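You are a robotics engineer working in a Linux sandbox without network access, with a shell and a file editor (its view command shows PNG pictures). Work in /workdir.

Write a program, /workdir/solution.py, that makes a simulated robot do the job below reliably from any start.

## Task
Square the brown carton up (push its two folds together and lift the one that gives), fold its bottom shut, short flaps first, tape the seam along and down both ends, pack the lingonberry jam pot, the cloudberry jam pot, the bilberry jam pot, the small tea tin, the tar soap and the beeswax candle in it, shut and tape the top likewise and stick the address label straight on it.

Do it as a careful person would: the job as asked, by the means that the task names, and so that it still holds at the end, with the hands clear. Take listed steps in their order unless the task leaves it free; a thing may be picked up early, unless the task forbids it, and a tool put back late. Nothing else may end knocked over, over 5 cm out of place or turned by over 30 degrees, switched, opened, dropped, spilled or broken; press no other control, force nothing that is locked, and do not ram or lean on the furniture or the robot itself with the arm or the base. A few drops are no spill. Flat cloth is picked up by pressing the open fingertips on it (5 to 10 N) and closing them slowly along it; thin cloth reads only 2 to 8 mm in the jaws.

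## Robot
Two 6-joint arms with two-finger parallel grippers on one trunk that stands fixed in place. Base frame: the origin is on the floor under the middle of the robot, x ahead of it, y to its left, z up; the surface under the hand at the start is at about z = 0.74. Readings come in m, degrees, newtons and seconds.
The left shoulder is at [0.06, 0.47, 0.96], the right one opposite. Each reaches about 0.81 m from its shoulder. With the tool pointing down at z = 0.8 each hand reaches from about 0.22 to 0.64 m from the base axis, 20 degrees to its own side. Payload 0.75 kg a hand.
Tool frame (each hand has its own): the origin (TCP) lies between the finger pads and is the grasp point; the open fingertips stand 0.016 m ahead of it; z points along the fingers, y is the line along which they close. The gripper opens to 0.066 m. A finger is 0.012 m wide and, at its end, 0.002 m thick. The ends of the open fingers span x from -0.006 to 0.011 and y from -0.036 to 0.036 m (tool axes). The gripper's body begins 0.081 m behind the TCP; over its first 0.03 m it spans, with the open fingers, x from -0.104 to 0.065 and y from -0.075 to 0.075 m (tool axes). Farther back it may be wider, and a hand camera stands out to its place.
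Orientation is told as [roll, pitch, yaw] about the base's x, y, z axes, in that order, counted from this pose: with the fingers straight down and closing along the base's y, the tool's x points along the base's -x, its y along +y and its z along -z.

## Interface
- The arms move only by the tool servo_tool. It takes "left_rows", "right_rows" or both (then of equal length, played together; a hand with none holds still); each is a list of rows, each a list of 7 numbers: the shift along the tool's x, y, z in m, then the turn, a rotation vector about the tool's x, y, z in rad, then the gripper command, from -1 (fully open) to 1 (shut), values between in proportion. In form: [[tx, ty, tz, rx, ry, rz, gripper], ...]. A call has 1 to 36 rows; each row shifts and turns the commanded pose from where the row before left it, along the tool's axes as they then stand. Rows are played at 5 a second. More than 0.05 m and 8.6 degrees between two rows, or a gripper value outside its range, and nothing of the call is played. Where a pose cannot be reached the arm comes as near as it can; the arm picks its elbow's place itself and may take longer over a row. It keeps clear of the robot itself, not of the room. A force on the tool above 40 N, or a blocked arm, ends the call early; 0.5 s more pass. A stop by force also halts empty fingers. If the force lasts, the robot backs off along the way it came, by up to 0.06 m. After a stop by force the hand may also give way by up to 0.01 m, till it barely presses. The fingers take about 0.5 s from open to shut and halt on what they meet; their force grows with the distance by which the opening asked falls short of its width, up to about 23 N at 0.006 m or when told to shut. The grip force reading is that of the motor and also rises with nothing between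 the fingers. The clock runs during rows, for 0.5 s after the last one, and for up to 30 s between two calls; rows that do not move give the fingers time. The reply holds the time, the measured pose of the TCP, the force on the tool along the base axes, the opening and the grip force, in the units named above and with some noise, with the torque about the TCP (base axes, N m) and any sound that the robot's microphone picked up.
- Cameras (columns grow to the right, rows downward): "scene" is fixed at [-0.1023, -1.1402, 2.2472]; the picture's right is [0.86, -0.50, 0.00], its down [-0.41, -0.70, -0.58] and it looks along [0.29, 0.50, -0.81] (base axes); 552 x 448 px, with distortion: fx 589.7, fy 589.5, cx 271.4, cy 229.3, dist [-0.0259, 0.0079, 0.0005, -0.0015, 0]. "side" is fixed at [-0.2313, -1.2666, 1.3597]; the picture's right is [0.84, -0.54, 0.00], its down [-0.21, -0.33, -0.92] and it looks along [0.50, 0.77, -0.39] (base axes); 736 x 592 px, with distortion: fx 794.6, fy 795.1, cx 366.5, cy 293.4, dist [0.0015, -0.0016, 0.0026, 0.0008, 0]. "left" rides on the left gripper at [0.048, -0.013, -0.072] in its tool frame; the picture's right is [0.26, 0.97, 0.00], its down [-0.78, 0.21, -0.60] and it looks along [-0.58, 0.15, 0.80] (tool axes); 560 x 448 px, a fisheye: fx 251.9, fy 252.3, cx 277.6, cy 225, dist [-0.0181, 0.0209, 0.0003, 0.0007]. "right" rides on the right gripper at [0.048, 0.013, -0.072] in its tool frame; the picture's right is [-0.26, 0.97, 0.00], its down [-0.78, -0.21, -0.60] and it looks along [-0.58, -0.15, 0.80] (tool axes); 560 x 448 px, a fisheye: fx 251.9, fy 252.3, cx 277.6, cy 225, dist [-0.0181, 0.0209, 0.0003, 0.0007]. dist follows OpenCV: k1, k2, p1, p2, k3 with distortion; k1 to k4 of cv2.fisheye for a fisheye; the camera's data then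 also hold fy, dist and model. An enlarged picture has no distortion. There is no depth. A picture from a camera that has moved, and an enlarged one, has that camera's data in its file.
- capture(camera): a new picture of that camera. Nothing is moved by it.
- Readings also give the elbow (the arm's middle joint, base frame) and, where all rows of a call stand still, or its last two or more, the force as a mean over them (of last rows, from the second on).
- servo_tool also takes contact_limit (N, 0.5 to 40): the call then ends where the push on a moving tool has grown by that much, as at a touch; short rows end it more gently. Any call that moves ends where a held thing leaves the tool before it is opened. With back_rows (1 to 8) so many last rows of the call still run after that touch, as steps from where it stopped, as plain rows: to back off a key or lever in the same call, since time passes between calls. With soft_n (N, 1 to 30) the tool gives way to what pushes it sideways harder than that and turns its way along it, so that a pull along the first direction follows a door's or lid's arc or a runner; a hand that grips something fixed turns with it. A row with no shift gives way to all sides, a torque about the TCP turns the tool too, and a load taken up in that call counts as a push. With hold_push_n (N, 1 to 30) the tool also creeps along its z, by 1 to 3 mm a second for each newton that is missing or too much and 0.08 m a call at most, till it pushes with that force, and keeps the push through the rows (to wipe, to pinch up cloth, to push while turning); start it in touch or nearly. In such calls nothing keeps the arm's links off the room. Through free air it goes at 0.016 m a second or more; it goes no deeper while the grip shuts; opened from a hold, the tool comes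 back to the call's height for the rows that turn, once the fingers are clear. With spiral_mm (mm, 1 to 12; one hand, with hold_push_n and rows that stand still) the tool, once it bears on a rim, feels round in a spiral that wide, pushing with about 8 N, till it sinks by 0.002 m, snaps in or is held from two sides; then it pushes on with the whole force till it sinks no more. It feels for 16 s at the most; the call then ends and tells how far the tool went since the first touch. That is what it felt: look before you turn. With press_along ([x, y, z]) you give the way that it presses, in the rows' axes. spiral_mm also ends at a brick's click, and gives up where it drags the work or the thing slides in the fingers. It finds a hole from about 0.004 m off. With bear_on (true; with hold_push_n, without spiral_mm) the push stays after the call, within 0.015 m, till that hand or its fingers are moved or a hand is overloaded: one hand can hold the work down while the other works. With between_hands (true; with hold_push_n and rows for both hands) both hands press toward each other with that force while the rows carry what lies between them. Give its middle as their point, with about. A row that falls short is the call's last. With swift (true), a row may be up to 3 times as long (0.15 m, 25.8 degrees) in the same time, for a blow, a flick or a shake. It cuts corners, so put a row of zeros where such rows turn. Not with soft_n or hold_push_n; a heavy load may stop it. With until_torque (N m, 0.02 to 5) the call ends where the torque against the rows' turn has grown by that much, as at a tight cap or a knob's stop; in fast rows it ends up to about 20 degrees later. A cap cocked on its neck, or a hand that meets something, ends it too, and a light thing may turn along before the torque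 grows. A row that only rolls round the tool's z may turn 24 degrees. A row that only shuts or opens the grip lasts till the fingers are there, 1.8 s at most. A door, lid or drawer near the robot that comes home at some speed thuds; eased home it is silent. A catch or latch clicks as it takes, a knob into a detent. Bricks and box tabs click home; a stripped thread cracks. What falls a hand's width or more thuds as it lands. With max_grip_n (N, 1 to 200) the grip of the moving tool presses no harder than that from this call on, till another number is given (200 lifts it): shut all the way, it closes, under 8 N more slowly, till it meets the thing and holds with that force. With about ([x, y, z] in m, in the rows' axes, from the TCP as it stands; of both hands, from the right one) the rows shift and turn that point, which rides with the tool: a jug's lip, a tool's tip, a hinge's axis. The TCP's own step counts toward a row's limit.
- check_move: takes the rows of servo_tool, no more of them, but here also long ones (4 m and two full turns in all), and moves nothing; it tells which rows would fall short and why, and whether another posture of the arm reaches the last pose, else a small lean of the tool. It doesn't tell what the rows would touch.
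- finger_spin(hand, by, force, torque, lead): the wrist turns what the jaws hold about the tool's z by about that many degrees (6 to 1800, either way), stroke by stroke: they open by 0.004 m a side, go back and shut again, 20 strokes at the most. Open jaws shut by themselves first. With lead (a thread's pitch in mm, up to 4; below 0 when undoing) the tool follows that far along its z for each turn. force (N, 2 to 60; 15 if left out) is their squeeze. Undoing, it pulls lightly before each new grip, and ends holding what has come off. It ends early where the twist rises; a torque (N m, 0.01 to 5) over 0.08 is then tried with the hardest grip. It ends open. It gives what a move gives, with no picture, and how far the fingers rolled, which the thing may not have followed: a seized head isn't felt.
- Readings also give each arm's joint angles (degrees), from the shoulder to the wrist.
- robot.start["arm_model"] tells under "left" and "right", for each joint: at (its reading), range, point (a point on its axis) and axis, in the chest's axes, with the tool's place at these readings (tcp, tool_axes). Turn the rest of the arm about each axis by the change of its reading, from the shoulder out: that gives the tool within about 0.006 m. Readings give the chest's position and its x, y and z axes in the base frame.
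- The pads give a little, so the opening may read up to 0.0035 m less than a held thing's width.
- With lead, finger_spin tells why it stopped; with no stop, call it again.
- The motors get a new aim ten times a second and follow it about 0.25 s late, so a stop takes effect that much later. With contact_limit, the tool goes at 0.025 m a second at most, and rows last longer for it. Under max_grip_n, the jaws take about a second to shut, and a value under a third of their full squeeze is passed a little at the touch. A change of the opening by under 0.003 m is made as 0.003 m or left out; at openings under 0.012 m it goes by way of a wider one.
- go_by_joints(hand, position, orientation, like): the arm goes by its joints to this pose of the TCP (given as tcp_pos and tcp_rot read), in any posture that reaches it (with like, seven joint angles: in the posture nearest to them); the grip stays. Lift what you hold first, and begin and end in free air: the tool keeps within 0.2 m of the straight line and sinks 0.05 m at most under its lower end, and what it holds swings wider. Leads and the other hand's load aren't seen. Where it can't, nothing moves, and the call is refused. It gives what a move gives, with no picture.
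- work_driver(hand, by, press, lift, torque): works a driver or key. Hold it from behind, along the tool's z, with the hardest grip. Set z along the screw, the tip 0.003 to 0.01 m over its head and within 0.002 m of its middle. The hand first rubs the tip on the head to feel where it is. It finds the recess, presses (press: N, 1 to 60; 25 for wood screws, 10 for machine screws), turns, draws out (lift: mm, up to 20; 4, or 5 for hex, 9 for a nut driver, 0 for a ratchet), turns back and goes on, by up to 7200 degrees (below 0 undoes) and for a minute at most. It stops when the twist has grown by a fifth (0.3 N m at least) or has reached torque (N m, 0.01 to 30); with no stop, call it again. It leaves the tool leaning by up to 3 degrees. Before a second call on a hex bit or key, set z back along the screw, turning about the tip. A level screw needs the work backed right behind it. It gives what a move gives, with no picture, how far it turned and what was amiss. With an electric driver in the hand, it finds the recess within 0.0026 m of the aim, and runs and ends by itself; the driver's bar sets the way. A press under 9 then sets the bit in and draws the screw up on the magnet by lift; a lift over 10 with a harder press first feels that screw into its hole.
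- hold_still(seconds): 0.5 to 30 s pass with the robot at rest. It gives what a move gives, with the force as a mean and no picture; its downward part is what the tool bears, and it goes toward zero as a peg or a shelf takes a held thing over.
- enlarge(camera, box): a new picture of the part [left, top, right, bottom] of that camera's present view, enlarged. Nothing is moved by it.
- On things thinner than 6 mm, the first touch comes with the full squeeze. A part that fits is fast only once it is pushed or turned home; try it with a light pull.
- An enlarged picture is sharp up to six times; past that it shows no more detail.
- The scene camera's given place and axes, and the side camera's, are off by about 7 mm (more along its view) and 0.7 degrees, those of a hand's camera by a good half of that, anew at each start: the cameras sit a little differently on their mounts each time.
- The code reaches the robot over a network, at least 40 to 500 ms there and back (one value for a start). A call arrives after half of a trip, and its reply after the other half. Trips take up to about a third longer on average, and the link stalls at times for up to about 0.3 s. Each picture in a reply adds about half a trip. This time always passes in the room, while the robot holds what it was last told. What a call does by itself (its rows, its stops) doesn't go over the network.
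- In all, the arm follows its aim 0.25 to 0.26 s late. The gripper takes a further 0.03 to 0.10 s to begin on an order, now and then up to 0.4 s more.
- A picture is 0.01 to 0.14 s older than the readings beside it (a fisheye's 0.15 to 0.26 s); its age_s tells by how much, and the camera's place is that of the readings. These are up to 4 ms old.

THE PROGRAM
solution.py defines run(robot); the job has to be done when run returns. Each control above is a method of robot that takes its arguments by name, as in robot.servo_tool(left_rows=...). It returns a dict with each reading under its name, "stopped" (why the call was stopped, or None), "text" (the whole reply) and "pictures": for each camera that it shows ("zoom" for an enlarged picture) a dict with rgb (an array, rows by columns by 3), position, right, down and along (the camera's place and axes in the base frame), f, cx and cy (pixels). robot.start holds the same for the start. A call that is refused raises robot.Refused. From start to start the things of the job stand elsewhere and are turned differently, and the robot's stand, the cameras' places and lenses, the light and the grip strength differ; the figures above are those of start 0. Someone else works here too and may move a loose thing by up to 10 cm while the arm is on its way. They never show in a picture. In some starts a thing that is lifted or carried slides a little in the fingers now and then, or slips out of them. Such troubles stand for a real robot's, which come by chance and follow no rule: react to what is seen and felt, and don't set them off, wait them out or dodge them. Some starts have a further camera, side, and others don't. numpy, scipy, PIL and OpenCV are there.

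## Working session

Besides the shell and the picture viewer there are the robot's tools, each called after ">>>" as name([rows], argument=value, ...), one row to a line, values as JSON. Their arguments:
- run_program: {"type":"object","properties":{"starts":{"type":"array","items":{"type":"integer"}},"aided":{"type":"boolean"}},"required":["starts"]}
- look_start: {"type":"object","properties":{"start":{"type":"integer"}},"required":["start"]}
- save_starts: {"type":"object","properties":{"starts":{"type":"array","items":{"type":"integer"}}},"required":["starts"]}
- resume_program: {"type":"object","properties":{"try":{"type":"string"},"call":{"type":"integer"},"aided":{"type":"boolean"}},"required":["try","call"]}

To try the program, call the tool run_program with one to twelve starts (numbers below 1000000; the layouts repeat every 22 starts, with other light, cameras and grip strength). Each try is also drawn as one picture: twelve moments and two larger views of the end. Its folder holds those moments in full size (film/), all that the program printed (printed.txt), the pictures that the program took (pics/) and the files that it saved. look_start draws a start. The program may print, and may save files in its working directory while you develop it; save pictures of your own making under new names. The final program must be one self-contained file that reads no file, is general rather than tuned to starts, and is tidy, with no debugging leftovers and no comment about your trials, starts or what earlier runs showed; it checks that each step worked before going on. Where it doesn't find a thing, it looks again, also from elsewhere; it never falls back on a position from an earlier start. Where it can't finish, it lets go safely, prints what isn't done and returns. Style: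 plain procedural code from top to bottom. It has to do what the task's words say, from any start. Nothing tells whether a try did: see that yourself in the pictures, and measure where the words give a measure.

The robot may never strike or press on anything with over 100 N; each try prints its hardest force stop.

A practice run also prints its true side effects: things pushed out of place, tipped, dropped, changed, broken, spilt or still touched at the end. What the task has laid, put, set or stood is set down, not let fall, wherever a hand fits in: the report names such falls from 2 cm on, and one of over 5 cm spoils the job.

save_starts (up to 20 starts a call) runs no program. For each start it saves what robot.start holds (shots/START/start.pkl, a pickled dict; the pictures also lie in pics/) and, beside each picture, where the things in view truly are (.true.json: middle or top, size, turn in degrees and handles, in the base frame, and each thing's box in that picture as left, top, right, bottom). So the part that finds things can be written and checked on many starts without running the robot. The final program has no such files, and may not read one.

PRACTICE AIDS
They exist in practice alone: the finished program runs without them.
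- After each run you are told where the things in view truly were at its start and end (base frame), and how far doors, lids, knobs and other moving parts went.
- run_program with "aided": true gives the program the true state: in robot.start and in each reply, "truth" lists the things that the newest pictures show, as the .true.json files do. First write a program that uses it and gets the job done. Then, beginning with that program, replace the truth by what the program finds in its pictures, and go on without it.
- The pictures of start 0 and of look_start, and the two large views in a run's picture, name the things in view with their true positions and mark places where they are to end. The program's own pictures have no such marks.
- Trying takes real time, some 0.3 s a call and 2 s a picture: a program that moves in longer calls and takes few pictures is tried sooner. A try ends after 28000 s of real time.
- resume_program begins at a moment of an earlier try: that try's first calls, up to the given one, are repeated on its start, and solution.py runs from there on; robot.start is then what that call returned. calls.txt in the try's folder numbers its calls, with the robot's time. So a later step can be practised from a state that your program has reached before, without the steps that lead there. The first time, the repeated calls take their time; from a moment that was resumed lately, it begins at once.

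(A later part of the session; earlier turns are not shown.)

```bash
cd /workdir && cat src/d_carton.py
```

```text
# ---------------------------------------------------------------- squaring the carton up

LONG, SHORT, FLAP = 0.107, 0.0765, 0.075  # half length, half width, a flap's depth
GYRATION = 0.115  # the flat carton's mean radius, for its friction on the table
HIGH, LOW = 0.172, 0.099  # the upper creases over the table: standing on open flaps, standing on its bottom


def tip_at(point, R, grip=OPEN):
    return point - 0.016 * R[:, 2], R, grip


def tip(hand):
    p, R = tool(hand)
    return p + 0.016 * R[:, 2]


def lift_off(hand, by=0.1):
    shift(hand, by * Z)


def feel(hand, pose, direction, first, last):
    """Step from a pose along a direction till the hand lags. Tells how far to aim for a bare touch."""
    lags = []
    for distance in np.arange(first, last, 0.004):
        if not go(hand, (pose[0] + distance * direction, *pose[1:]), speed=0.05):
            return (tool(hand)[0] - pose[0]) @ direction
        lags.append((S['aim'][hand][0] - tool(hand)[0]) @ direction)
        if lags[-1] > lags[0] + 0.004:
            break
    return distance - lags[-1] + lags[0]


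def touch_down(hand, pose):
    """Lower the fingertips till something stops them. Tells how far above the pose that is."""
    go(hand, raised(pose, 0.027))
    trim(hand)
    return -feel(hand, pose, -Z, -0.012, 0.017)


def edge_pushes():
    """Straight pushes with both open fingertips on an edge of the flat carton: their start, way and end, and the
    shift and turn that they give it, all in the carton's own axes."""
    for side, (depth, half) in zip((0, 90, 180, 270), 2 * [(0.187, 0.123), (0.128, 0.182)]):
        for offset in np.linspace(0.06 - half, half - 0.06, 5):
            for skew in (-20, -10, 0, 10, 20):
                way, across = axes_of(side + 180 + skew)
                start = depth * heading(side) + offset * heading(side + 90) - (0.016 + 0.0007 * abs(skew)) * way
                middle, az = 0 * Z, 0.0
                for length in np.arange(0.02, 0.29, 0.005):
                    for point in (start + length * way + 0.036 * s * across for s in (-1, 1)):
                        out, along = axes_of(side + az)
                        into, arm = max(0, depth - (point - middle) @ out), (point - middle) @ along
                        middle = middle - out * into * GYRATION ** 2 / (GYRATION ** 2 + arm ** 2)
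                        az += math.degrees(into * arm / (GYRATION ** 2 + arm ** 2))
                    if abs((start + length * way - middle) @ along) > half - 0.04:
                        break
                    yield start, side + 180 + skew, start + length * way, middle, az


def flat_outline(middle, az):
    ring = [(s, t) for s in np.linspace(-1, 1, 13) for t in np.linspace(-1, 1, 9) if max(abs(s), abs(t)) == 1]
    return middle + np.array(ring) * (0.182, 0.123) @ np.array(axes_of(az))


def misplacement(middle, az):
    P, pop_az = S['pop place']
    d = middle - 0.075 * heading(az) - P
    return math.sqrt(2.5 * d[0] ** 2 + d[1] ** 2 + (0.0035 * wrap(az - pop_az)) ** 2)


def best_push():
    """The hand's path for the push that brings the flat carton nearest to where it is popped open."""
    O, az = S['carton']
    middle, T, blocks = O + 0.075 * heading(az), turn(Z, az), obstacles()[:-1]
    least = min(0.012, clearance(flat_outline(middle, az), blocks).min() - 0.002)
    rated = [(misplacement(middle + T @ by, az + swing) + 0.05 * np.linalg.norm(end - start), start, way, end, by, swing)
             for start, way, end, by, swing in edge_pushes()]
    for cost, start, way, end, by, swing in sorted(rated, key=lambda push: push[0]):
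        if cost > misplacement(middle, az):
            return None
        if min(clearance(flat_outline(middle + s * T @ by, az + s * swing), blocks).min() for s in (0.5, 1)) < least:
            continue
        for pitch, flip in ((90, 0), (90, 180), (75, 0), (75, 180), (62, 0), (62, 180)):
            R = pointing(az + way + flip, pitch)
            path = [tip_at(middle + T @ point, R) for point in (start + 0.1 * Z, start, end)]
            if min(room_for(pose, blocks) for pose in path) > 0.012 and best_posture('right', path)[0] > 1:
                return path, (middle + T @ by - 0.075 * heading(az + swing), az + swing)
    return None


def place_carton():
    """Push the flat carton to where both hands reach its folds."""
    for _ in range(10):
        find_carton()
        O, az = S['carton']
        miss = misplacement(O + 0.075 * heading(az), az)
        push = best_push() if miss > 0.024 else None
        if push is None:
            break
        (above, first, last), S['carton'] = push
        travel('right', above, first, last)
        level = touch_down('right', first) + 0.004
        go('right', raised(first, level + 0.015), raised(first, level), speed=0.08)
        for _ in range(2):
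            if go('right', raised(last, level), speed=0.07):
                trim('right')
        go('right', (last[0] + 0.015 * unit(first[0] - last[0]) + 0.02 * Z, last[1]), raised(last, 0.12))
    if miss > 0.05:
        raise GiveUp('the carton could not be brought within reach')


def pop_open(height):
    """Push the two folds together and lift the right one till the carton gives. Tells whether it did.

    It gives only where the fingertips' corners meet the folds near their creases."""
    O, az = S['carton']
    ex, R = heading(az), pointing(az + 180, 77)
    stop, start = tip_at(O - 0.122 * ex, pointing(az, 55, 90), SHUT), tip_at(O + 0.277 * ex, R, 0.5)
    travel('left', raised(stop, 0.1), stop, tip_at(O - 0.13 * ex, pointing(az, 44)))
    go('left', raised(stop, touch_down('left', stop) - 0.007))
    travel('right', raised(start, 0.1), start, *[fold_pose(O, az, angle, 0) for angle in (20, 90, 135)])
    level = touch_down('right', start) + height
    go('right', raised(start, level + 0.02), raised(start, level), speed=0.05)

    def toward(length, rise):
        foot = O + ((tip('left') - O) @ ex) * ex + ((tip('left') - O) @ heading(az + 90) * 0.5) * heading(az + 90)
        return tip_at(foot + level * Z + length * sloping(ex, rise), R, 0.5)

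    def span():
        return np.linalg.norm(tip('right') - tip('left'))

    go('right', toward(0.337, 0), speed=0.05)
    flat, gave = span(), False
    for length, rise in ((0.337, 11), (0.327, 12), (0.318, 12), (0.31, 12)) if flat > 0.352 else ():
        if not go('right', toward(length, rise), speed=0.05, rest=3):
            break
        gave = span() < flat - 0.004
        if gave:
            go('right', toward(0.312, 17), speed=0.04, rest=8)
            break
    S['carton'], S['wall angle'] = (O + ((tip('left') - O) @ ex + 0.108) * ex, az), 11
    go('right', toward(0.35, 9), toward(0.39, 6), speed=0.05)
    shift('left', 0.03 * Z - 0.02 * ex)
    return gave


def fold_pose(O, az, angle, squeeze):
    """The right fingers' sides on the free fold, with the side walls at an angle to the table."""
    ex = heading(az)
    R = pointing(az + 180, 90 + np.interp(angle, [12, 50, 70, 90, 125, 150], [-13, 4, 15, 38, 38, 25]))
    touch = vec(-0.009, 0, 0) - np.interp(angle, [55, 85], [0.02, 0]) * vec(0.32, 0, 1)
    return O + 0.106 * ex + 0.005 * Z + (0.15 - squeeze) * sloping(ex, angle) - R @ touch, R, OPEN


def fold_over():
    """Fold the walls well past square, so that they spring back to it."""
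    O, az = S['carton']
    ex = heading(az)
    stop = tip_at(O - 0.116 * ex, pointing(az, 44))
    go('left', raised(stop, 0.03))
    go('left', raised(stop, touch_down('left', stop) - 0.006))
    first = max(17, S['wall angle'] + 3)
    start = fold_pose(O, az, first, 0)
    go('right', (start[0] + 0.03 * ex + 0.01 * Z, *start[1:]))
    trim('right')
    feel('right', start, -ex, -0.012, 0.04)
    O = O + ((tool('right')[0] - start[0]) @ ex - 0.002) * ex
    stop = tip('left')
    for angle in [a for a in (24, 32, 42, 52, 62, 72, 82) if a > first + 3]:
        trim('right', gain=0.7)
        O, stop = O + ((tip('left') - stop) @ ex) * ex, tip('left')
        go('right', fold_pose(O, az, angle - 4, 0), fold_pose(O, az, angle, 0), speed=0.06)
        peek_carton()
    S['carton'], S['wall angle'], S['bias']['right'] = (O, az), 90, S['bias']['right'] * 0.3
    go('right', fold_pose(O, az, 90, 0.01), fold_pose(O, az, 94, 0.016), speed=0.06)
    shift('left', 0.05 * Z - 0.03 * ex, 0.13 * Z - 0.09 * ex, 0.18 * Z - 0.16 * ex)
    S['bias']['right'] = np.zeros(6)
    go('right', *[fold_pose(O, az, a, 0.014) for a in range(95, 121, 5)],
       *[fold_pose(O, az, a, 0.01) for a in (125, 130, 135, 138)], speed=0.06, rest=25)
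    peek_carton()
    go('right', *[fold_pose(O, az, a, 0.002) for a in range(135, 80, -10)], speed=0.07, rest=0)
    shift('right', 0.02 * (Z + ex), 0.08 * (Z + ex))


def stand_up(c, box_az):
    """Pinch the upper wall of the lying tube through its bottom end and stand the tube bottom up."""
    O, az = S['carton']
    ex, ey = axes_of(az)
    pinch = (O + 0.153 * sloping(ex, S['wall angle']) + 0.007 * Z - 0.052 * ey, pointing(az + 90, 13, 90))
    before = (pinch[0] - 0.105 * ey + 0.006 * Z, pointing(az + 90, 15, 90), OPEN)
    put = (c - SHORT * heading(box_az + 90) + (HIGH + 0.003) * Z, pointing(box_az))
    carry = [raised(pinch, 0.11), (put[0] + vec(0.05, -0.05, 0.1), pointing(az + 90, 90, 90)), raised(put, 0.04)]
    travel('right', raised(before, 0.08), before, pinch, *carry, put)
    go('right', before)
    trim('right')
    go('right', pinch, speed=0.08)
    go('right', (*raised(pinch, 0.012), SHUT), speed=0.02, rest=3)
    held = go('right', *carry, speed=0.1, rate=30)
    if held:
        trim('right', free=Z)
        go('right', raised(put, -0.004), speed=0.04)
    set_grip('right', -0.2)
    lift_off('right', 0.14)
    S['box'], S['crease'] = (c, box_az), HIGH


# ---------------------------------------------------------------- shutting the flaps

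LOWER_TIP, UPPER_TIP, UNDER_TIP = vec(0.002, 0.036, 0.016), vec(0.002, -0.035, 0.016), vec(-0.004, 0, 0.016)


def on_flap(crease, inward, angle, r):
    """The point r from the crease on the outside of a flap that is folded in by angle."""
    return crease + r * sloping(inward, 90 - angle) + 0.002 * np.sin(np.radians(angle)) * sloping(inward, 180 - angle)


def far_flap_pose(crease, inward, angle, lift):
    """The lower finger draws the far short flap toward the robot."""
    R = pointing(azimuth(-inward), np.interp(angle, [60, 105], [36, 64]), 90)
    point = on_flap(crease, inward, angle, np.interp(angle, [25, 55], [FLAP, 0.058]))
    return point - np.interp(angle, [15, 50], [0.018, 0]) * sloping(inward, 13) + lift * Z - R @ LOWER_TIP, R, OPEN


def near_flap_pose(crease, inward, angle, lift):
    """The lower finger's back lies on the near short flap's edge."""
    pitch = np.interp(angle, [45, 75, 100], [13, 30, 42])
    R = turn(inward, np.interp(angle, [30, 70], [0, 16])) @ pointing(azimuth(inward), pitch, 90)
    over = 0.032 * sloping(inward, 22 - pitch)
    return on_flap(crease, inward, angle, FLAP) + over + lift * Z - R @ LOWER_TIP, R, OPEN


def short_flaps_pose(crease, inward, angle, lift):
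    """The upper fingertip presses the far short flap while the lower finger keeps the near one down."""
    R = turn(-inward, 16) @ pointing(azimuth(-inward), np.interp(angle - lift * 1000, [5, 35, 60, 90], [34, 42, 50, 60]), 90)
    return on_flap(crease, inward, angle, 0.048) + lift * Z - R @ UPPER_TIP, R, OPEN


def long_flap_pose(crease, inward, angle, lift, over, yaw=0):
    """The shut fingers lie on a long flap's edge and reach over it."""
    d, pitch = turn(Z, yaw) @ inward, np.interp(angle, [55, 90], [10, 26])
    R = pointing(azimuth(d), pitch, 180)
    over = over / (d @ inward) * sloping(d, 20 - pitch)
    return on_flap(crease, inward, angle, FLAP) + over + lift * Z - R @ UNDER_TIP, R, SHUT


def lid_pose(height, along, over, lift):
    """The left fingertips press the shut flaps, over beyond the seam."""
    c, az = S['box']
    R = pointing(az - 80, np.interp(lift, [0, 0.04], [25, 21]), 180)
    return c + along * heading(az) + over * heading(az - 80) + (height + lift) * Z - R @ UNDER_TIP, R, SHUT


def short_crease(height, end):
    c, az = S['box']
    e, f = axes_of(az)
    return c + end * LONG * e + 0.012 * f + (height - 0.004) * Z, -end * e


def crease_short_flap(height, end):
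    """Fold a short flap right in, so that it springs back only half way."""
    steps = [(0, 0.06), (0, 0.015)] + [(a, np.interp(a, [30, 60], [-0.013, -0.007])) for a in range(0, 101, 10)]
    steps += [(80, 0.005), (60, 0.02), (55, 0.12)]
    path = [(far_flap_pose if end > 0 else near_flap_pose)(*short_crease(height, end), *step) for step in steps]
    travel('right', *path)
    go('right', path[1])
    go('right', *path[2:-3], speed=0.04)
    go('right', *path[-3:], speed=0.08)


def left_flap_path(height):
    c, az = S['box']
    e, f = axes_of(az)
    steps = [(0, 0.06), (0, 0.015)] + [(a, -0.007) for a in (0, 10, 20, 30, 35, 45, 55, 65, 75, 85, 90)]
    return [long_flap_pose(c + SHORT * f + np.interp(a, [40, 85], [0.075, -0.06]) * e + height * Z, -f, a, lift, 0.017,
                           np.interp(a, [45, 90], [2, 10])) for a, lift in steps]


def begin_left_flap(height):
    """The right hand holds both short flaps down till the left long flap leans over them."""
    f, long_path = heading(S['box'][1] + 90), left_flap_path(height)
    travel('left', (long_path[0][0] + 0.08 * f, *long_path[0][1:]), *long_path)
    steps = ((55, 0.12), (55, 0.07), (55, 0.025), (55, 0), (70, -0.003), (80, -0.005), (90, -0.005))
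    path = [short_flaps_pose(*short_crease(height, 1), *step) for step in steps]
    travel('right', *path)
    go('right', path[1])
    trim('right')
    go('right', *path[2:], speed=0.04)
    peek(height)
    go('left', *long_path[:2])
    go('left', *long_path[2:7], speed=0.03)
    shift('right', 0.05 * Z - 0.008 * f, speed=0.05, rest=0)
    shift('right', 0.1 * Z - 0.025 * f, 0.15 * Z - 0.145 * f, rest=0)


def fold_long_flaps(height):
    """Fold the left flap the rest of the way, then the right one, and hand both over to the left fingertips."""
    go('left', *left_flap_path(height)[7:], lid_pose(height, -0.06, -0.025, -0.012), speed=0.05)
    find_box(height, 'left')
    c, az = S['box']
    e, f = axes_of(az)
    crease = c - SHORT * f + 0.06 * e + height * Z
    steps = [(0, 0.06), (0, 0.015)] + [(a, -0.007) for a in range(0, 91, 10)]
    path = [long_flap_pose(crease, f, *step, 0.025) for step in steps]
    travel('right', (path[0][0] - 0.04 * f, *path[0][1:]), *path)
    go('right', *path[:2])
    go('right', *path[2:], speed=0.04)
    peek(height)
    go('left', lid_pose(height, -0.06, -0.025, 0.035), lid_pose(height, -0.065, 0.02, 0.035), lid_pose(height, -0.065, 0.02, 0.015))
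    go('left', lid_pose(height, -0.065, 0.02, -0.015), speed=0.04)
    shift('right', 0.06 * Z, 0.12 * Z - 0.1 * f)


def shut_flaps(height):
    for _ in range(8):
        flaps = S['flaps']
        if min(flaps['far'], flaps['near']) < 42:
            crease_short_flap(height, 1 if flaps['far'] < 42 else -1)
            find_box(height, 'far')
            continue
        begin_left_flap(height)
        find_box(height, 'left')
        if S['flaps']['left'] > 21:
            fold_long_flaps(height)
            find_box(height, 'held')
            if min(S['flaps'].values()) > 78:
                return
        shift('left', 0.1 * Z, 0.14 * Z + 0.08 * heading(S['box'][1] + 90))
        find_box(height, 'open')
    raise GiveUp('the flaps could not be shut')
```

```bash
cd /workdir && cat src/e_tape.py src/f_flip.py
```

```text
# ---------------------------------------------------------------- taping

GUN_GRIP, GUN_ROLLER = vec(-0.054, -0.0175, -0.008), vec(0.1485, -0.0505, 0.006)  # in the gun's axes, from its middle
GUN_HEIGHT = 0.029
GUN_IN_HAND = pointing(0, 49, 180)  # the gun swivels in the fingers till its handle rests on the gripper


def gun_grasp(pitch, twist=0):
    middle, az = S['gun']
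    return middle + GUN_HEIGHT * Z + turn(Z, az) @ GUN_GRIP, pointing(az + twist, pitch, 180)


def easiest_gun_path(pitch, extra=()):
    """The way down to the gun's handle, turned as little as the wrist allows."""
    paths = [[raised(gun_grasp(pitch, t), h) for h in (0.16, 0.08, 0)] for t in (0, -2, 2, -4, 4, -6, 6, -8, 8)]
    return max(paths, key=lambda path: min(best_posture('right', path)[0], 1))


def take_gun():
    path = easiest_gun_path(85)
    travel('right', (*path[0], OPEN), *path[1:])
    find_gun()
    path = easiest_gun_path(85)
    go('right', raised(path[2], 0.05))
    trim('right')
    go('right', path[2], speed=0.08)
    set_grip('right', SHUT, rest=5)
    go('right', raised(path[2], 0.1), speed=0.05, rest=0)
    go('right', raised(path[2], 0.24), speed=0.1)


def swing_gun(pose):
    """Carry the gun to a pose by turning the wrist's joints evenly, which keeps the gun hanging."""
    start, q0 = S['aim']['right'], joints('right')
    q1 = min(postures('right', *pose[:2])[1], key=lambda q: abs(q[4] - q0[4]))
    w0, w1 = (p - WRIST_TO_TCP * R[:, 2] for p, R, *_ in (start, pose))
    ways = []
    for s in np.linspace(0.1, 1, 10):
        w, q = w0 + s * (w1 - w0), q0 + s * (q1 - q0)
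        R = pose_of('right', np.r_[postures('right', w - WRIST_TO_TCP * Z, STRAIGHT_DOWN)[1][0][:3], q[3:]])[1]
        ways.append((w + WRIST_TO_TCP * R[:, 2], R))
    return go('right', *ways[:-1], pose, speed=0.15, rate=32)


def put_gun_back():
    path = easiest_gun_path(75)
    swing_gun(raised(path[2], 0.22))
    go('right', path[1], speed=0.08)
    trim('right', free=Z)
    go('right', raised(path[2], 0.01), speed=0.05)
    set_grip('right', OPEN)
    lift_off('right', 0.15)


def roller_pose(height, along, up, lean, across=0.0):
    """The hand's pose that has the roller's middle at a place over the seam, with the gun leaning back by lean."""
    c, az = S['box']
    e, f = axes_of(az)
    x, y = sloping(e, lean - 90), sloping(e, lean)
    G = np.c_[x, y, np.cross(x, y)]
    roller = c + along * e + (across + S['roller offset']) * f + (height + 0.002 + up) * Z
    return roller + G @ (GUN_GRIP - GUN_ROLLER), G @ GUN_IN_HAND


def roller_place(height):
    """Where the readings put the roller: along the seam and over the top."""
    p, R = tool('right')
    d = p + R @ GUN_IN_HAND.T @ (GUN_ROLLER - GUN_GRIP) - S['box'][0]
    return d @ heading(S['box'][1]), d[2] - height - 0.002


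def settle_gun(pose, times=2, speed=0.05):
    for _ in range(times):
        if go('right', pose, speed=speed, rate=20):
            trim('right')


def ripped():
    """How often tape was heard to come off the roll since the last asking."""
    count, S['heard'] = S['heard'].count('rip'), ''
    return count


def press_on_wall(height, side, up, lean):
    """Push the roller against an end wall, a little farther each time, till the tape takes."""
    e = heading(S['box'][1])
    ripped()
    for depth in np.arange(0, 0.046, 0.005):
        if not go('right', roller_pose(height, side * (LONG + 0.014 - depth), up, lean), speed=0.03):
            return False
        if ripped():
            return True
        trim('right', free=e, gain=0.6)
    return False


def roll_along(height, to, push):
    """Roll over the top with a steady push."""
    p, R = S['aim']['right']
    way = (to - roller_place(height)[0]) * heading(S['box'][1])
    go('right', (p + way, R), hold_push_n=push, press_along=(R.T @ -Z).tolist(), speed=0.04)
    return ripped()


def tape_seam(height):
    S['roller offset'] = 0.0
    go('left', lid_pose(height, -0.065, 0.02, -0.025))
    take_gun()
    swing_gun(roller_pose(height, 0.06, 0.07, 10, across=-0.2))
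    go('right', roller_pose(height, 0.06, 0.07, 10))
    settle_gun(roller_pose(height, 0.03, 0.035, 10))
    centre_roller(height)
    settle_gun(roller_pose(height, 0.14, 0.035, 20))
    centre_roller(height)
    settle_gun(roller_pose(height, 0.14, -0.012, 20))
    log('far wall', press_on_wall(height, 1, -0.012, 20))
    peek(height)
    go('right', roller_pose(height, LONG + 0.002, 0.004, 15), roller_pose(height, LONG - 0.005, 0.012, 10), speed=0.03, rate=15)
    log('top', roll_along(height, 0.01, 4))
    peek(height)
    go('left', lid_pose(height, -0.065, 0.02, 0.04), lid_pose(height, -0.04, -0.052, 0.04), lid_pose(height, -0.04, -0.052, 0.012))
    go('left', lid_pose(height, -0.04, -0.052, -0.025), speed=0.04)
    log('top', roll_along(height, -LONG, 3))
    peek(height)
    go('right', roller_pose(height, -LONG, 0.05, 10), speed=0.05)
    settle_gun(roller_pose(height, -0.14, 0.03, 62))
    centre_roller(height)
    settle_gun(roller_pose(height, -0.14, -0.018, 62))
    log('near wall', press_on_wall(height, -1, -0.018, 62))
    peek(height)
    go('right', roller_pose(height, -0.12, -0.035, 62), roller_pose(height, -0.122, -0.04, 35), speed=0.04, rate=20)
    log('cut', S['heard'])
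    go('right', roller_pose(height, -0.15, -0.03, 25), roller_pose(height, -0.15, 0.06, 15), speed=0.06, rate=20)
    shift('left', 0.07 * Z, 0.12 * Z + 0.1 * heading(S['box'][1] + 90))
    go('right', roller_pose(height, -0.05, 0.07, 10, across=-0.2))
    put_gun_back()
    peek(height)
# ---------------------------------------------------------------- turning the box over

def turn_over(aside):
    """Squeeze the long walls between the fingertips of both hands and roll them by half a turn."""
    c, az = S['box']
    f = heading(az + 90)

    def pose(hand, out, shifted, angle):
        side = 1 if hand == 'left' else -1
        R = turn(f, angle) @ pointing(az - 90 * side, 6 * np.cos(np.radians(angle)), 180)
        point = c + 0.117 * Z + shifted + side * (SHORT + 0.002 + out) * f
        return point - R @ vec(0.002, 0, 0.016), R, SHUT if hand == 'left' else OPEN

    def both(steps, trimmed=True, **options):
        done = move(*[[pose(h, outs[i], *rest) for outs, *rest in steps] for i, h in enumerate(HANDS)], **options)
        for hand in HANDS if done and trimmed else ():
            trim(hand, free=f if min(steps[-1][0]) < 0 else None, gain=0.8)
        return done

    squeeze, level, up = (-0.002, -0.022), 0 * Z, 0.1 * Z - aside * f
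    down = up - 0.147 * Z
    for hand in HANDS:
        travel(hand, pose(hand, 0.05, 0.1 * Z, 0), pose(hand, 0, level, 0), *[pose(hand, 0, up, a) for a in (0, 90, 180, 205)])
    both([((0.02, 0.03), 0.03 * Z, 0), ((0.015, 0.02), level, 0)])
    both([((0.015, -0.008), level, 0)], trimmed=False, speed=0.03)
    both([(squeeze, level, 0)], speed=0.03)
    done = both([(squeeze, 0.1 * Z, 0)], speed=0.06) and both([(squeeze, up, 0)], speed=0.06)
    for angles in ((15, 30, 45), (60, 75, 90), (105, 120, 135), (150, 165, 180), (195, 205, 190, 180)):
        done = done and both([(squeeze, up, a) for a in angles], rate=30)
        peek(0.15)
    done = done and both([(squeeze, down + 0.03 * Z, 180)], speed=0.06)
    done = done and both([(squeeze, down, 180)], trimmed=False, speed=0.04)
    for hand in HANDS:
        S['bias'][hand] = S['bias'][hand] * 0.5
    for out in (0.025 * f, 0.035 * f + 0.03 * Z, 0.02 * f + 0.14 * Z):
        move(*[[(S['aim'][h][0] + side * (out @ f) * f + out[2] * Z, S['aim'][h][1])] for h, side in zip(HANDS, (1, -1))],
             speed=0.08, rest=0)
    S['box'], S['crease'] = (c - aside * f, az), LOW


def set_box(c, az, height):
    """Pinch the open box's right wall from above and slide the box to a place."""
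    def pinch(centre, box_az):
        return centre - SHORT * heading(box_az + 90) + (height + 0.003) * Z, pointing(box_az), OPEN

    first, last = pinch(*S['box']), pinch(c, az)
    travel('right', raised(first, 0.13), first, last)
    go('right', raised(first, 0.1))
    trim('right')
    go('right', first, speed=0.08)
    set_grip('right', SHUT)
    go('right', last[:2], speed=0.06, rate=20)
    trim('right', free=Z)
    go('right', last[:2])
    set_grip('right', -0.2)
    lift_off('right', 0.13)
    S['box'] = (c, az)
```

```bash
cd /workdir && cat dev/aid.py dev/x.py dev/mk.py dev/dry.py dev/dryall.sh dev/lg.sh dev/geo.py dev/ov.py
```

```text
# ================= development wrapper (not part of the final program)
import pickle, json, time, sys, traceback
DEV = {'n': 0, 'T': {}}
def log(*a):
    with open('log.txt', 'a') as f: print(*a, file=f)
_call = call
def call(name, **args):
    DEV['n'] += 1
    try: r = _call(name, **args)
    except Exception as e:
        log(f"[{DEV['n']}] {name} REFUSED", e); raise
    if r.get('truth'):
        DEV['last'] = {t['name'].replace('brown carton ', ''): t for t in r['truth']}; DEV['T'].update(DEV['last'])
    for c, p in r.get('pictures', {}).items():
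        f = f"p{DEV['n']:03d}_{DEV.get('stage')}_{args.get('camera')}"
        cv2.imwrite(f + '.png', p['rgb'][..., ::-1])
        d = {k: (v.tolist() if hasattr(v, 'tolist') else v) for k, v in p.items() if k != 'rgb'}
        d['truth'] = r.get('truth'); d['now'] = {k: np.asarray(v).tolist() for k, v in S['now'].items() if k.startswith(HANDS)}
        json.dump(d, open(f + '.json', 'w'))
    extra = [l[:150] for l in r['text'].split('\n') if not l.startswith(('t:', 'left_', 'right_', 'chest', 'left joints allow', 'right joints allow', 'stops so far'))]
    if extra and name not in ('capture', 'enlarge'): log(f"[{DEV['n']}] !!", extra)
    return r
def show(h, tag=''):
    r = S['now']; p, R = tool(h); a = S['aim'][h]
    log(f"[{DEV['n']}] t{r['t']:.0f} {tag} {h[0]} p", p.round(3), 'e', ((p - a[0]) * 1000).round().astype(int), np.degrees(rotvec_of(R @ a[1].T)).round().astype(int), 'b', (S['bias'][h][:3] * 1000).round().astype(int),
        'F', np.round(r[h + '_force']).astype(int), 'gap %.0f' % (gap(h) * 1000), 'j', joints(h).round().astype(int))
def where():
    return '/'.join(f'{f.name}:{f.lineno}' for f in traceback.extract_stack()[:-2] if f.name not in ('go', 'shift', 'set_grip', '<lambda>'))[-34:].split('/')[-1]
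_move, _travel = move, travel
def move(left=None, right=None, **k):
    for h, w in zip(HANDS, (left, right)):
        if w:
            e = ease_along(h, joints(h), [S['aim'][h]] + list(w))
            if e < 0: log('   LOW EASE %.0f' % e, h, where())
    ok = _move(left, right, **k)
    for h, w in zip(HANDS, (left, right)):
        if w: show(h, where())
    return ok
def travel(h, *ways):
    e = best_posture(h, ways)[0]
    if e < 0: log('   LOW EASE (travel) %.0f' % e, h, where())
    _travel(h, *ways); show(h, 'T ' + where())
_detour = detour
def detour(*a):
    r = _detour(*a)
    if any(r): log('   detour', a[0], r)
    return r
def snap(P, size=0.4, cams=('side',)):
    for c in cams:
        if c not in DEV['cams']: c = 'scene'
        p = DEV['cams'][c]; d = np.asarray(P) - p['position']; z = d @ p['along']
        u = p['cx'] + p['f'] * (d @ p['right']) / z; v = p['cy'] + p['f'] * (d @ p['down']) / z; k = p['f'] * size / z / 2
        W, H = (736, 592) if c == 'side' else (552, 448)
        u, v = np.clip(u, 20, W - 20), np.clip(v, 20, H - 20)
        call('enlarge', camera=c, box=[int(max(0, u - k * 1.2)), int(max(0, v - k)), int(min(W, u + k * 1.2)), int(min(H, v + k))])
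    T = DEV.get('last', {}); b = T.get('brown carton', {})
    log('  @%d' % DEV['n'], ' '.join(''.join(w[0] for w in k.split()[:2]).replace('bw', 'K').replace('lw', 'L').replace('rw', 'R') + '=%.0f' % t['now'] for k, t in sorted(T.items()) if 'now' in t), b.get('centre'), b.get('yaw'), b.get('tilt'))
def run(robot):
    begin(robot)
    if RESUME:
        s, d = pickle.loads(RESUME); S.update(s); DEV.update(d)
    else:
        DEV['cams'] = {k: {a: b for a, b in v.items() if a != 'rgb'} for k, v in robot.start['pictures'].items()}
        DEV['T'] = {t['name'].replace('brown carton ', ''): t for t in robot.start.get('truth') or []}
    for name in STAGES:
        DEV['stage'] = name.split('(')[0]; log('==== ', name, DEV['n'], 't%.0f' % S['now']['t'], time.strftime('%H:%M:%S'))
        try: eval(name if '(' in name else name + '()')
        except GiveUp as e:
            log('GAVE UP', e); print('GAVE UP', name, e); break
        except Exception:
            log(traceback.format_exc()); print(traceback.format_exc()[-600:]); break
        s = {k: v for k, v in S.items() if k != 'robot'}; s['now'] = {k: v for k, v in s['now'].items() if k != 'pictures'}
        pickle.dump((s, DEV), open(f"state_{DEV['n']}.pk", 'wb'))
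    log('==== end', DEV['n'], 't%.0f' % S['now']['t'], time.strftime('%H:%M:%S'))
OFFS={0:(0,-.035),1:(0,0),2:(-.05,.03),3:(0,0),4:(-.02,.08),5:(-.045,-.04),6:(.0,.13),7:(-.045,-.09),8:(0,0),9:(.03,.1),10:(.03,-.07),11:(0,.15),12:(.05,.15),13:(0,-.1),14:(.01,.1),15:(.02,-.1),16:(.04,.04),17:(-.02,.07),18:(.05,.15),19:(-.01,.02),20:(-.02,.02),21:(-.01,-.03)}
def flat(t): return vec(*t['centre'][:2],TABLE)
def peek(height): snap(S['box'][0]+height*Z,0.4)
SURVEY=(('left',0.34,0.28,90),('left',0.42,0.18,72),('left',0.33,0.04,90),('right',0.34,-0.8,90),('right',0.42,-0.62,72),('right',0.34,-0.5,90),('right',0.42,-0.27,72),('right',0.34,-0.17,90))
def survey():
    S.update({'goods':{},'gun':(vec(5,5,0),0),'label':(vec(5,5,0),0),'sheet':(vec(5,5,0),0),'carton':(vec(5,5,0),0),'wall angle':2})
    for h,x,y,pitch in SURVEY:
        travel(h,(vec(x,y,1.05),pointing(0,pitch))); call('capture',camera=h)
    park('left'); park('right'); call('capture',camera='scene')
    T=DEV['T']
    if 'red tape gun' not in T or 'brown carton' not in T:
        for y in (-0.7,-0.55,-0.3,-0.15): snap(vec(0.48,y,0.77),0.25)
    S['goods']={n:(flat(T[n]),T[n]['yaw']) for n in GOODS}
    S['gun']=(flat(T['red tape gun']),T['red tape gun']['yaw']); S['label']=(flat(T['address label']),T['address label']['yaw']+90)
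    S['carton']=(flat(T['brown carton']),T['brown carton']['yaw'])
    dx=np.clip(S['label'][0][0]-0.605,-.05,.05); dy=np.clip((S['label'][0][1]+0.02+S['gun'][0][1]+0.66)/2,-.1,.15)
    S['sheet']=(vec(0.7+dx,-0.36+dy,TABLE),0.)
    S['table']=np.array([(x,y,TABLE) for x in np.arange(0.25+dx+0.035,0.72,0.015) for y in np.arange(-0.9+dy,0.29+dy-0.035,0.015)])
    choose_places(); log('places',S['pop place'],S['box place'],'gun',S['gun'],'carton',S['carton'])
def find_good(hand,name):
    call('capture',camera=hand)
    if name not in DEV['last']: snap(S['goods'][name][0]+0.03*Z,0.15)
    t=DEV['T'][name]; log('  ',name,t['centre'],t['yaw'],'tilt',t.get('tilt'),name in DEV['last']); S['goods'][name]=(flat(t),t['yaw'])
def find_gun():
    call('capture',camera='right')
    if 'red tape gun' not in DEV['last']: snap(S['gun'][0],0.2)
    t=DEV['T']['red tape gun']; S['gun']=(flat(t),t['yaw']); log('   gun',t['centre'],t['yaw'],t['tilt'])
def look_at(hand,target,az,pitch,distance):
    R=pointing(az,pitch); travel(hand,(target-distance*R[:,2],R,OPEN)); return call('capture',camera=hand)
def find_carton():
    O,az=S['carton']; m=O+0.075*heading(az)
    travel('right',(vec(m[0]-0.02,m[1],1.03),pointing(0),OPEN)); call('capture',camera='right'); call('capture',camera='scene'); snap(O,0.4)
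    t=DEV['T']['brown carton']; S['carton']=(flat(t),t['yaw']); log('   carton',S['carton'])
def find_tube():
    O,az=S['carton']; look_at('right',O+0.08*Z,az+140,45,0.28); call('capture',camera='scene'); snap(O+0.07*Z,0.4)
    t=DEV['T']['brown carton']; S['carton']=(flat(t),t['yaw']); S['wall angle']=DEV['T']['right wall']['now']
def find_box(height,state):
    c,az=S['box']; P=c+(height-0.01)*Z
    if state in('open','taped'): look_at('left',P,az-90,52,0.26)
    if state!='packing': look_at('right',P,az+90,52,0.26)
    else: call('capture',camera='right')
    if state in('left','held'): call('capture',camera='left')
    if state!='packing': call('capture',camera='scene')
    snap(P,0.4); T=DEV['T']; t=T['brown carton']; k=T['back wall']
    c=(flat(t)+flat(k))/2; az=wrap(t['yaw'],180); S['box']=(c,az); log('   box',state,c.round(3),az)
    side='bottom' if height==HIGH else 'top'; names=dict(zip(('far','near','left','right'),('left','right','front','back') if height==HIGH else ('left','right','back','front')))
    S['flaps']={k:T.get(f'{n} {side} flap',{'now':0})['now'] for k,n in names.items()}; log('   flaps',S['flaps'])
    if abs(t['tilt']-90)>6: raise GiveUp('box tipped')
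def centre_roller(height):
    call('capture',camera='left'); c,az=S['box']; a,b=roller_place(height); snap(c+a*heading(az)+(height+0.07)*Z,0.3,('scene','side'))
    t=DEV['last'].get('red tape gun')
    if t:
        y=(vec(*t['centre'])-c)@heading(az+90)-0.1415*np.cos(np.radians(t['tilt'])); S['roller offset']-=y
        log('   true lateral %.0f tilt %d -> offset %.0f'%(y*1000,t['tilt'],S['roller offset']*1000))
def peek_carton(): snap(S['carton'][0]+0.07*Z,0.4)
def sq():
    for h in (0.007,0.004,0.009):
        ok=pop_open(h); log('GAVE WAY',ok,h); peek_carton()
        if ok: break
        lift_off('right'); lift_off('left'); find_carton()
    fold_over(); find_tube()
def st(): stand_up(*S['box place']); find_box(HIGH,'open'); rebox()
def flip():
    find_box(HIGH,'taped'); c,az=S['box']; turn_over(float(np.clip(c[1]-S['gun'][0][1]-0.42,-0.03,0.08))); find_box(LOW,'open')
def rebox(place='box place'):
    (c,az),(W,waz)=S['box'],S[place]
    if np.linalg.norm(c-W)>0.015 or abs(az-waz)>5: park('left'); set_box(W,waz,S['crease']); find_box(S['crease'],'open')
# mk.py 'stage;stage' [run call] : builds solution.py = src/*.py + dev/aid.py + dev/x.py ; mk.py final : src only
import sys,glob
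src='\n\n'.join(open(f).read() for f in sorted(glob.glob('/workdir/src/*.py')))
if sys.argv[1]!='final':
    res=None
    if len(sys.argv)>2:
        f,=glob.glob(f'/workdir/runs/{sys.argv[2] if chr(95) in sys.argv[2] else sys.argv[2]+chr(42)}/state_{sys.argv[3]}.pk'); res=open(f,'rb').read(); print(f)
    src+=open('/workdir/dev/aid.py').read()+'\n'+open('/workdir/dev/x.py').read()+open('/workdir/dev/exp.py').read()+f"\nSTAGES={sys.argv[1].split(';')!r}\nRESUME={res!r}\n"
open('/workdir/solution.py','w').write(src)
# dry run of solution.py with an ideal robot (no physics): catches code errors and joint limits
import sys,os,numpy as np,tempfile,pickle,time
sys.path.insert(0,'/workdir/dev'); import geo
src=open('/workdir/solution.py').read(); os.chdir(tempfile.mkdtemp())
for start in sys.argv[1:] or ['11']:
    G={}; exec(src,G); S=G['S']; out=[]; near={}
    class Robot:
        class Refused(Exception): pass
        def __init__(s):
            s.start=pickle.load(open(f'/workdir/shots/{start}/start.pkl','rb')); T=geo.truth(start)
            if 'brown carton' not in T:
                t=T['brown carton inside']; T['brown carton']=dict(name='brown carton',yaw=t['yaw'],centre=np.array(t['top'])+0.042*G['heading'](t['yaw']+90))
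            T.setdefault('red tape gun',dict(name='red tape gun',centre=[0.48,T['address label']['centre'][1]-0.66,0.77],yaw=float(np.random.RandomState(int(start)).uniform(-25,25))))
            s.start['truth']=list(T.values()); s.poses=[]
        def reply(s): return dict(S['now'],text='t:',stopped=None,pictures={},truth=None)
        def put(s,r,h,p,R,q):
            r[h+'_tcp_pos']=p; r[h+'_tcp_rot']=G['Rotation'].from_matrix(R@G['STRAIGHT_DOWN']).as_euler('xyz',degrees=True); r[h+'_joint angles']=np.insert(q*G['JOINT_SIGN'][h],2,0)
        def servo_tool(s,left_rows=None,right_rows=None,**k):
            r=s.reply()
            for h,rows in (('left',left_rows),('right',right_rows)):
                if rows:
                    p,R=G['tool'](h); q=G['joints'](h)
                    for w in rows:
                        assert np.linalg.norm(w[:3])<=0.0501 and np.degrees(np.linalg.norm(w[3:6]))<=8.61 and abs(w[6])<=1
                        p=p+R@w[:3]; R=R@G['spin'](w[3:6]); q=min((q+G['wrap'](o-q) for o in G['postures'](h,p,R)[1]),key=lambda o:np.abs(o-q).sum())
                        if 'goods' in S and S['goods']:
                            names=[n for n in S['goods'] if n!=G['DEV'].get('good')]
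                            for n,b in [(n,[G['good_block'](n)]) for n in names]+[('fix',G['fixtures']()[2:])]+([] if G['DEV']['stage']=='tape_seam' else [('gun',G['fixtures']()[:2])]):
                                d=G['room_for']((p,R,1.0 if w[6]>0 else -1.0),b)
                                if d<(0.008 if G['DEV'].get('good') else 0.02 if n in('fix','gun') else 0.03):
                                    key=(n[:5],h[0],[f.name for f in __import__('traceback').extract_stack() if f.name not in('go','shift','set_grip','move','call','servo_tool','feel','touch_down','lift_off')][-1]); near[key]=min(near.get(key,1),d)
                    s.put(r,h,p,R,q); r['t']=r['t']+0.2*len(rows)/(2 if left_rows and right_rows else 1); r[h+'_finger_gap']=0.047 if w[6]>0 else 0.066
            r['t']+=0.8
            return r
        def go_by_joints(s,hand,position,orientation,like):
            r=s.reply(); r[hand+'_tcp_pos']=position; r[hand+'_tcp_rot']=orientation; r[hand+'_joint angles']=like; r['t']+=2.5; return r
        def __getattr__(s,n): return lambda **k: s.reply()
    exec('''
def snap(*a,**k): pass
def find_good(h,n): pass
def find_gun(): pass
def find_carton(): pass
def find_tube():
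    O,az=S['carton']; look_at('right',O+0.08*Z,az+140,45,0.28); S['wall angle']=87
def find_box(height,state):
    c,az=S['box']; P=c+(height-0.01)*Z
    if state in('open','taped'): look_at('left',P,az-90,52,0.26)
    if state!='packing': look_at('right',P,az+90,52,0.26)
    if state in('open','taped'): S['flaps']=dict(far=0,near=0,left=0,right=0)
    if state=='far': S['flaps']['far' if S['flaps']['far']==0 else 'near']=55
    if state=='left': S['flaps']['left']=35
    if state=='held': S['flaps']=dict(far=90,near=90,left=90,right=90)
_pu=pick_up
def pick_up(h,n,p): DEV['good']=n; return _pu(h,n,p)
_pc=place_carton
def place_carton(): DEV['good']=None; _pc()
_sf=shut_flaps
def shut_flaps(h): DEV['good']=None; _sf(h)
_bp=best_push
def best_push():
    r=_bp(); log('PUSH',r and (r[1][0][:2].round(2),round(r[1][1]))); return r
def centre_roller(h): pass
_po=pop_open
def pop_open(h): _po(h); return True
_sg=shift_good
def shift_good(n,*a):
    b=S['goods'][n][0]; _sg(n,*a); log('MOVE',n[:5],b[:2].round(2),S['goods'][n][0][:2].round(2))
''',G)
    if os.path.exists('/workdir/dev/dryx.py'): exec(open('/workdir/dev/dryx.py').read(),G)
    G['log']=lambda *a: out.append(' '.join(map(str,a)))
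    t0=time.time(); G['run'](Robot())
    keep=[l.strip() for l in out if os.environ.get('V') or any(w in l for w in('LOW','GAVE','Trace','MOVE','PUSH','==== end'))]
    keep+=['NEAR %s %s %s %.0f'%(*k,1000*d) for k,d in near.items()]
    print(start,'cpu %.0f'%(time.time()-t0),('\n' if os.environ.get('V') else ' | ').join(keep))
cd /workdir; python3 dev/mk.py "$(cat dev/ALL)" && (python3 dev/dry.py $(seq 0 10) > /tmp/a.txt 2>&1 & python3 dev/dry.py $(seq 11 21) > /tmp/b.txt 2>&1; wait; cat /tmp/a.txt /tmp/b.txt | grep -v '^GAVE' | sed 's/MOVE //g; s/  */ /g; s/0\././g; s/\[ /[/g; s/LOW EASE/E/g; s/==== end//; s/ [0-9:]*$//'| cut -c1-700)
#!/bin/bash
# compact log of a run dir (default newest): lg.sh [dir] [from-pattern]
d=${1:-$(ls -d /workdir/runs/* | tail -1)}; [ -d "$d" ] || d=/workdir/runs/$1
sed -n "/${2:-====}/,\$p" $d/log.txt | sed -E 's/ +/ /g; s/\[ /[/g; s/ \]/]/g; s/([ [-])0\./\1./g; s/ j \[.*//; s/ b \[[^]]*\]//; s/; the commanded pose is now the measured one//' | cut -c1-220
import numpy as np, cv2, json, glob, pickle
from scipy.spatial.transform import Rotation as Rot
def cam_axes(p): return np.array([p['right'],p['down'],p['along']],float)
def project(p,X):
    d=(np.atleast_2d(X)-np.array(p['position']))@cam_axes(p).T
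    fy=p.get('fy',p['f'])
    if p.get('model')=='fisheye':
        r=np.hypot(d[:,0],d[:,1])+1e-12; th=np.arctan2(r,d[:,2]); k=p['dist']
        td=th*(1+k[0]*th**2+k[1]*th**4+k[2]*th**6+k[3]*th**8)
        x,y=d[:,0]*td/r,d[:,1]*td/r
    else:
        x,y=d[:,0]/d[:,2],d[:,1]/d[:,2]
        if p.get('model')=='radial':
            k=p['dist']; r2=x*x+y*y; s=1+k[0]*r2+k[1]*r2*r2
            x,y=x*s+2*k[2]*x*y+k[3]*(r2+2*x*x), y*s+k[2]*(r2+2*y*y)+2*k[3]*x*y
    return np.c_[p['cx']+p['f']*x,p['cy']+fy*y]
def rays(p,uv):
    uv=np.atleast_2d(uv).astype(float)
    x=(uv[:,0]-p['cx'])/p['f']; y=(uv[:,1]-p['cy'])/p.get('fy',p['f'])
    if p.get('model')=='fisheye':
        td=np.hypot(x,y)+1e-12; th=td.copy(); k=p['dist']
        for _ in range(8): th=td/(1+k[0]*th**2+k[1]*th**4+k[2]*th**6+k[3]*th**8)
        d=np.c_[x/td*np.sin(th),y/td*np.sin(th),np.cos(th)]
    else:
        if p.get('model')=='radial':
            k=p['dist']; x0,y0=x,y
            for _ in range(6):
                r2=x*x+y*y; s=1+k[0]*r2+k[1]*r2*r2
                x,y=(x0-2*k[2]*x*y-k[3]*(r2+2*x*x))/s,(y0-k[2]*(r2+2*y*y)-2*k[3]*x*y)/s
        d=np.c_[x,y,np.ones_like(x)]; d/=np.linalg.norm(d,axis=1)[:,None]
    return d@cam_axes(p)
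def on_plane(p,uv,z):
    d=rays(p,uv); o=np.array(p['position'])
    return o+d*((z-o[2])/d[:,2])[:,None]
def topview(p,x0,x1,y0,y1,z,res):
    xs=np.arange(x1,x0,-res); ys=np.arange(y1,y0,-res)
    X,Y=np.meshgrid(xs,ys,indexing='ij')
    uv=project(p,np.c_[X.ravel(),Y.ravel(),np.full(X.size,z)]).reshape(X.shape+(2,)).astype(np.float32)
    return cv2.remap(p['rgb'],uv[...,0],uv[...,1],cv2.INTER_LINEAR)
def load(f):
    p=json.load(open(f[:-4]+'.json')); p['rgb']=cv2.imread(f)[...,::-1].copy(); return p
def truth(s):
    T={}
    for f in glob.glob(f'/workdir/shots/{s}/pics/*.true.json'):
        for t in json.load(open(f))['things']: T.setdefault(t['name'],t)
    return T
# overlay read hand outline + true box on a picture
import sys,numpy as np,cv2,json
sys.path.insert(0,'/workdir/dev'); import geo,glob
G={}; exec('\n'.join(open(f).read() for f in sorted(glob.glob('/workdir/src/*.py'))),G)
from scipy.spatial.transform import Rotation
out=[]
for f in sys.argv[1:]:
    p=geo.load(f); im=cv2.resize(p['rgb'][...,::-1],None,fx=1,fy=1).copy(); n=p['now']
    for h in('left','right'):
        R=Rotation.from_euler('xyz',n[h+'_tcp_rot'],degrees=True).as_matrix()@G['STRAIGHT_DOWN']; P=np.array(n[h+'_tcp_pos'])
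        pts=G['hand_outline'](n[h+'_finger_gap'])@R.T+P
        for i,(u,v) in enumerate(geo.project(p,pts)): cv2.circle(im,(int(u),int(v)),2,(0,255,255) if i<4 else (0,255,0) if i<16 else (0,0,255) if i<36 else (255,0,255),-1)
    T={t['name']:t for t in p['truth']}
    if 'brown carton' in T and 'brown carton back wall' in T:
        a=np.array(T['brown carton']['centre']);b=np.array(T['brown carton back wall']['centre']);c=(a+b)/2;e=G['heading'](T['brown carton']['yaw']);
        for s in(-1,1):
            for w in(a,b):
                for z in(-.123,-.048,.048,.123):
                    u,v=geo.project(p,w+s*.105*e+[0,0,z])[0]; cv2.drawMarker(im,(int(u),int(v)),(255,255,0),0,9)
    out.append(im)
H=max(i.shape[0] for i in out); cv2.imwrite('/workdir/v/a.png',np.hstack([cv2.copyMakeBorder(i,0,H-i.shape[0],0,0,0) for i in out]))
```

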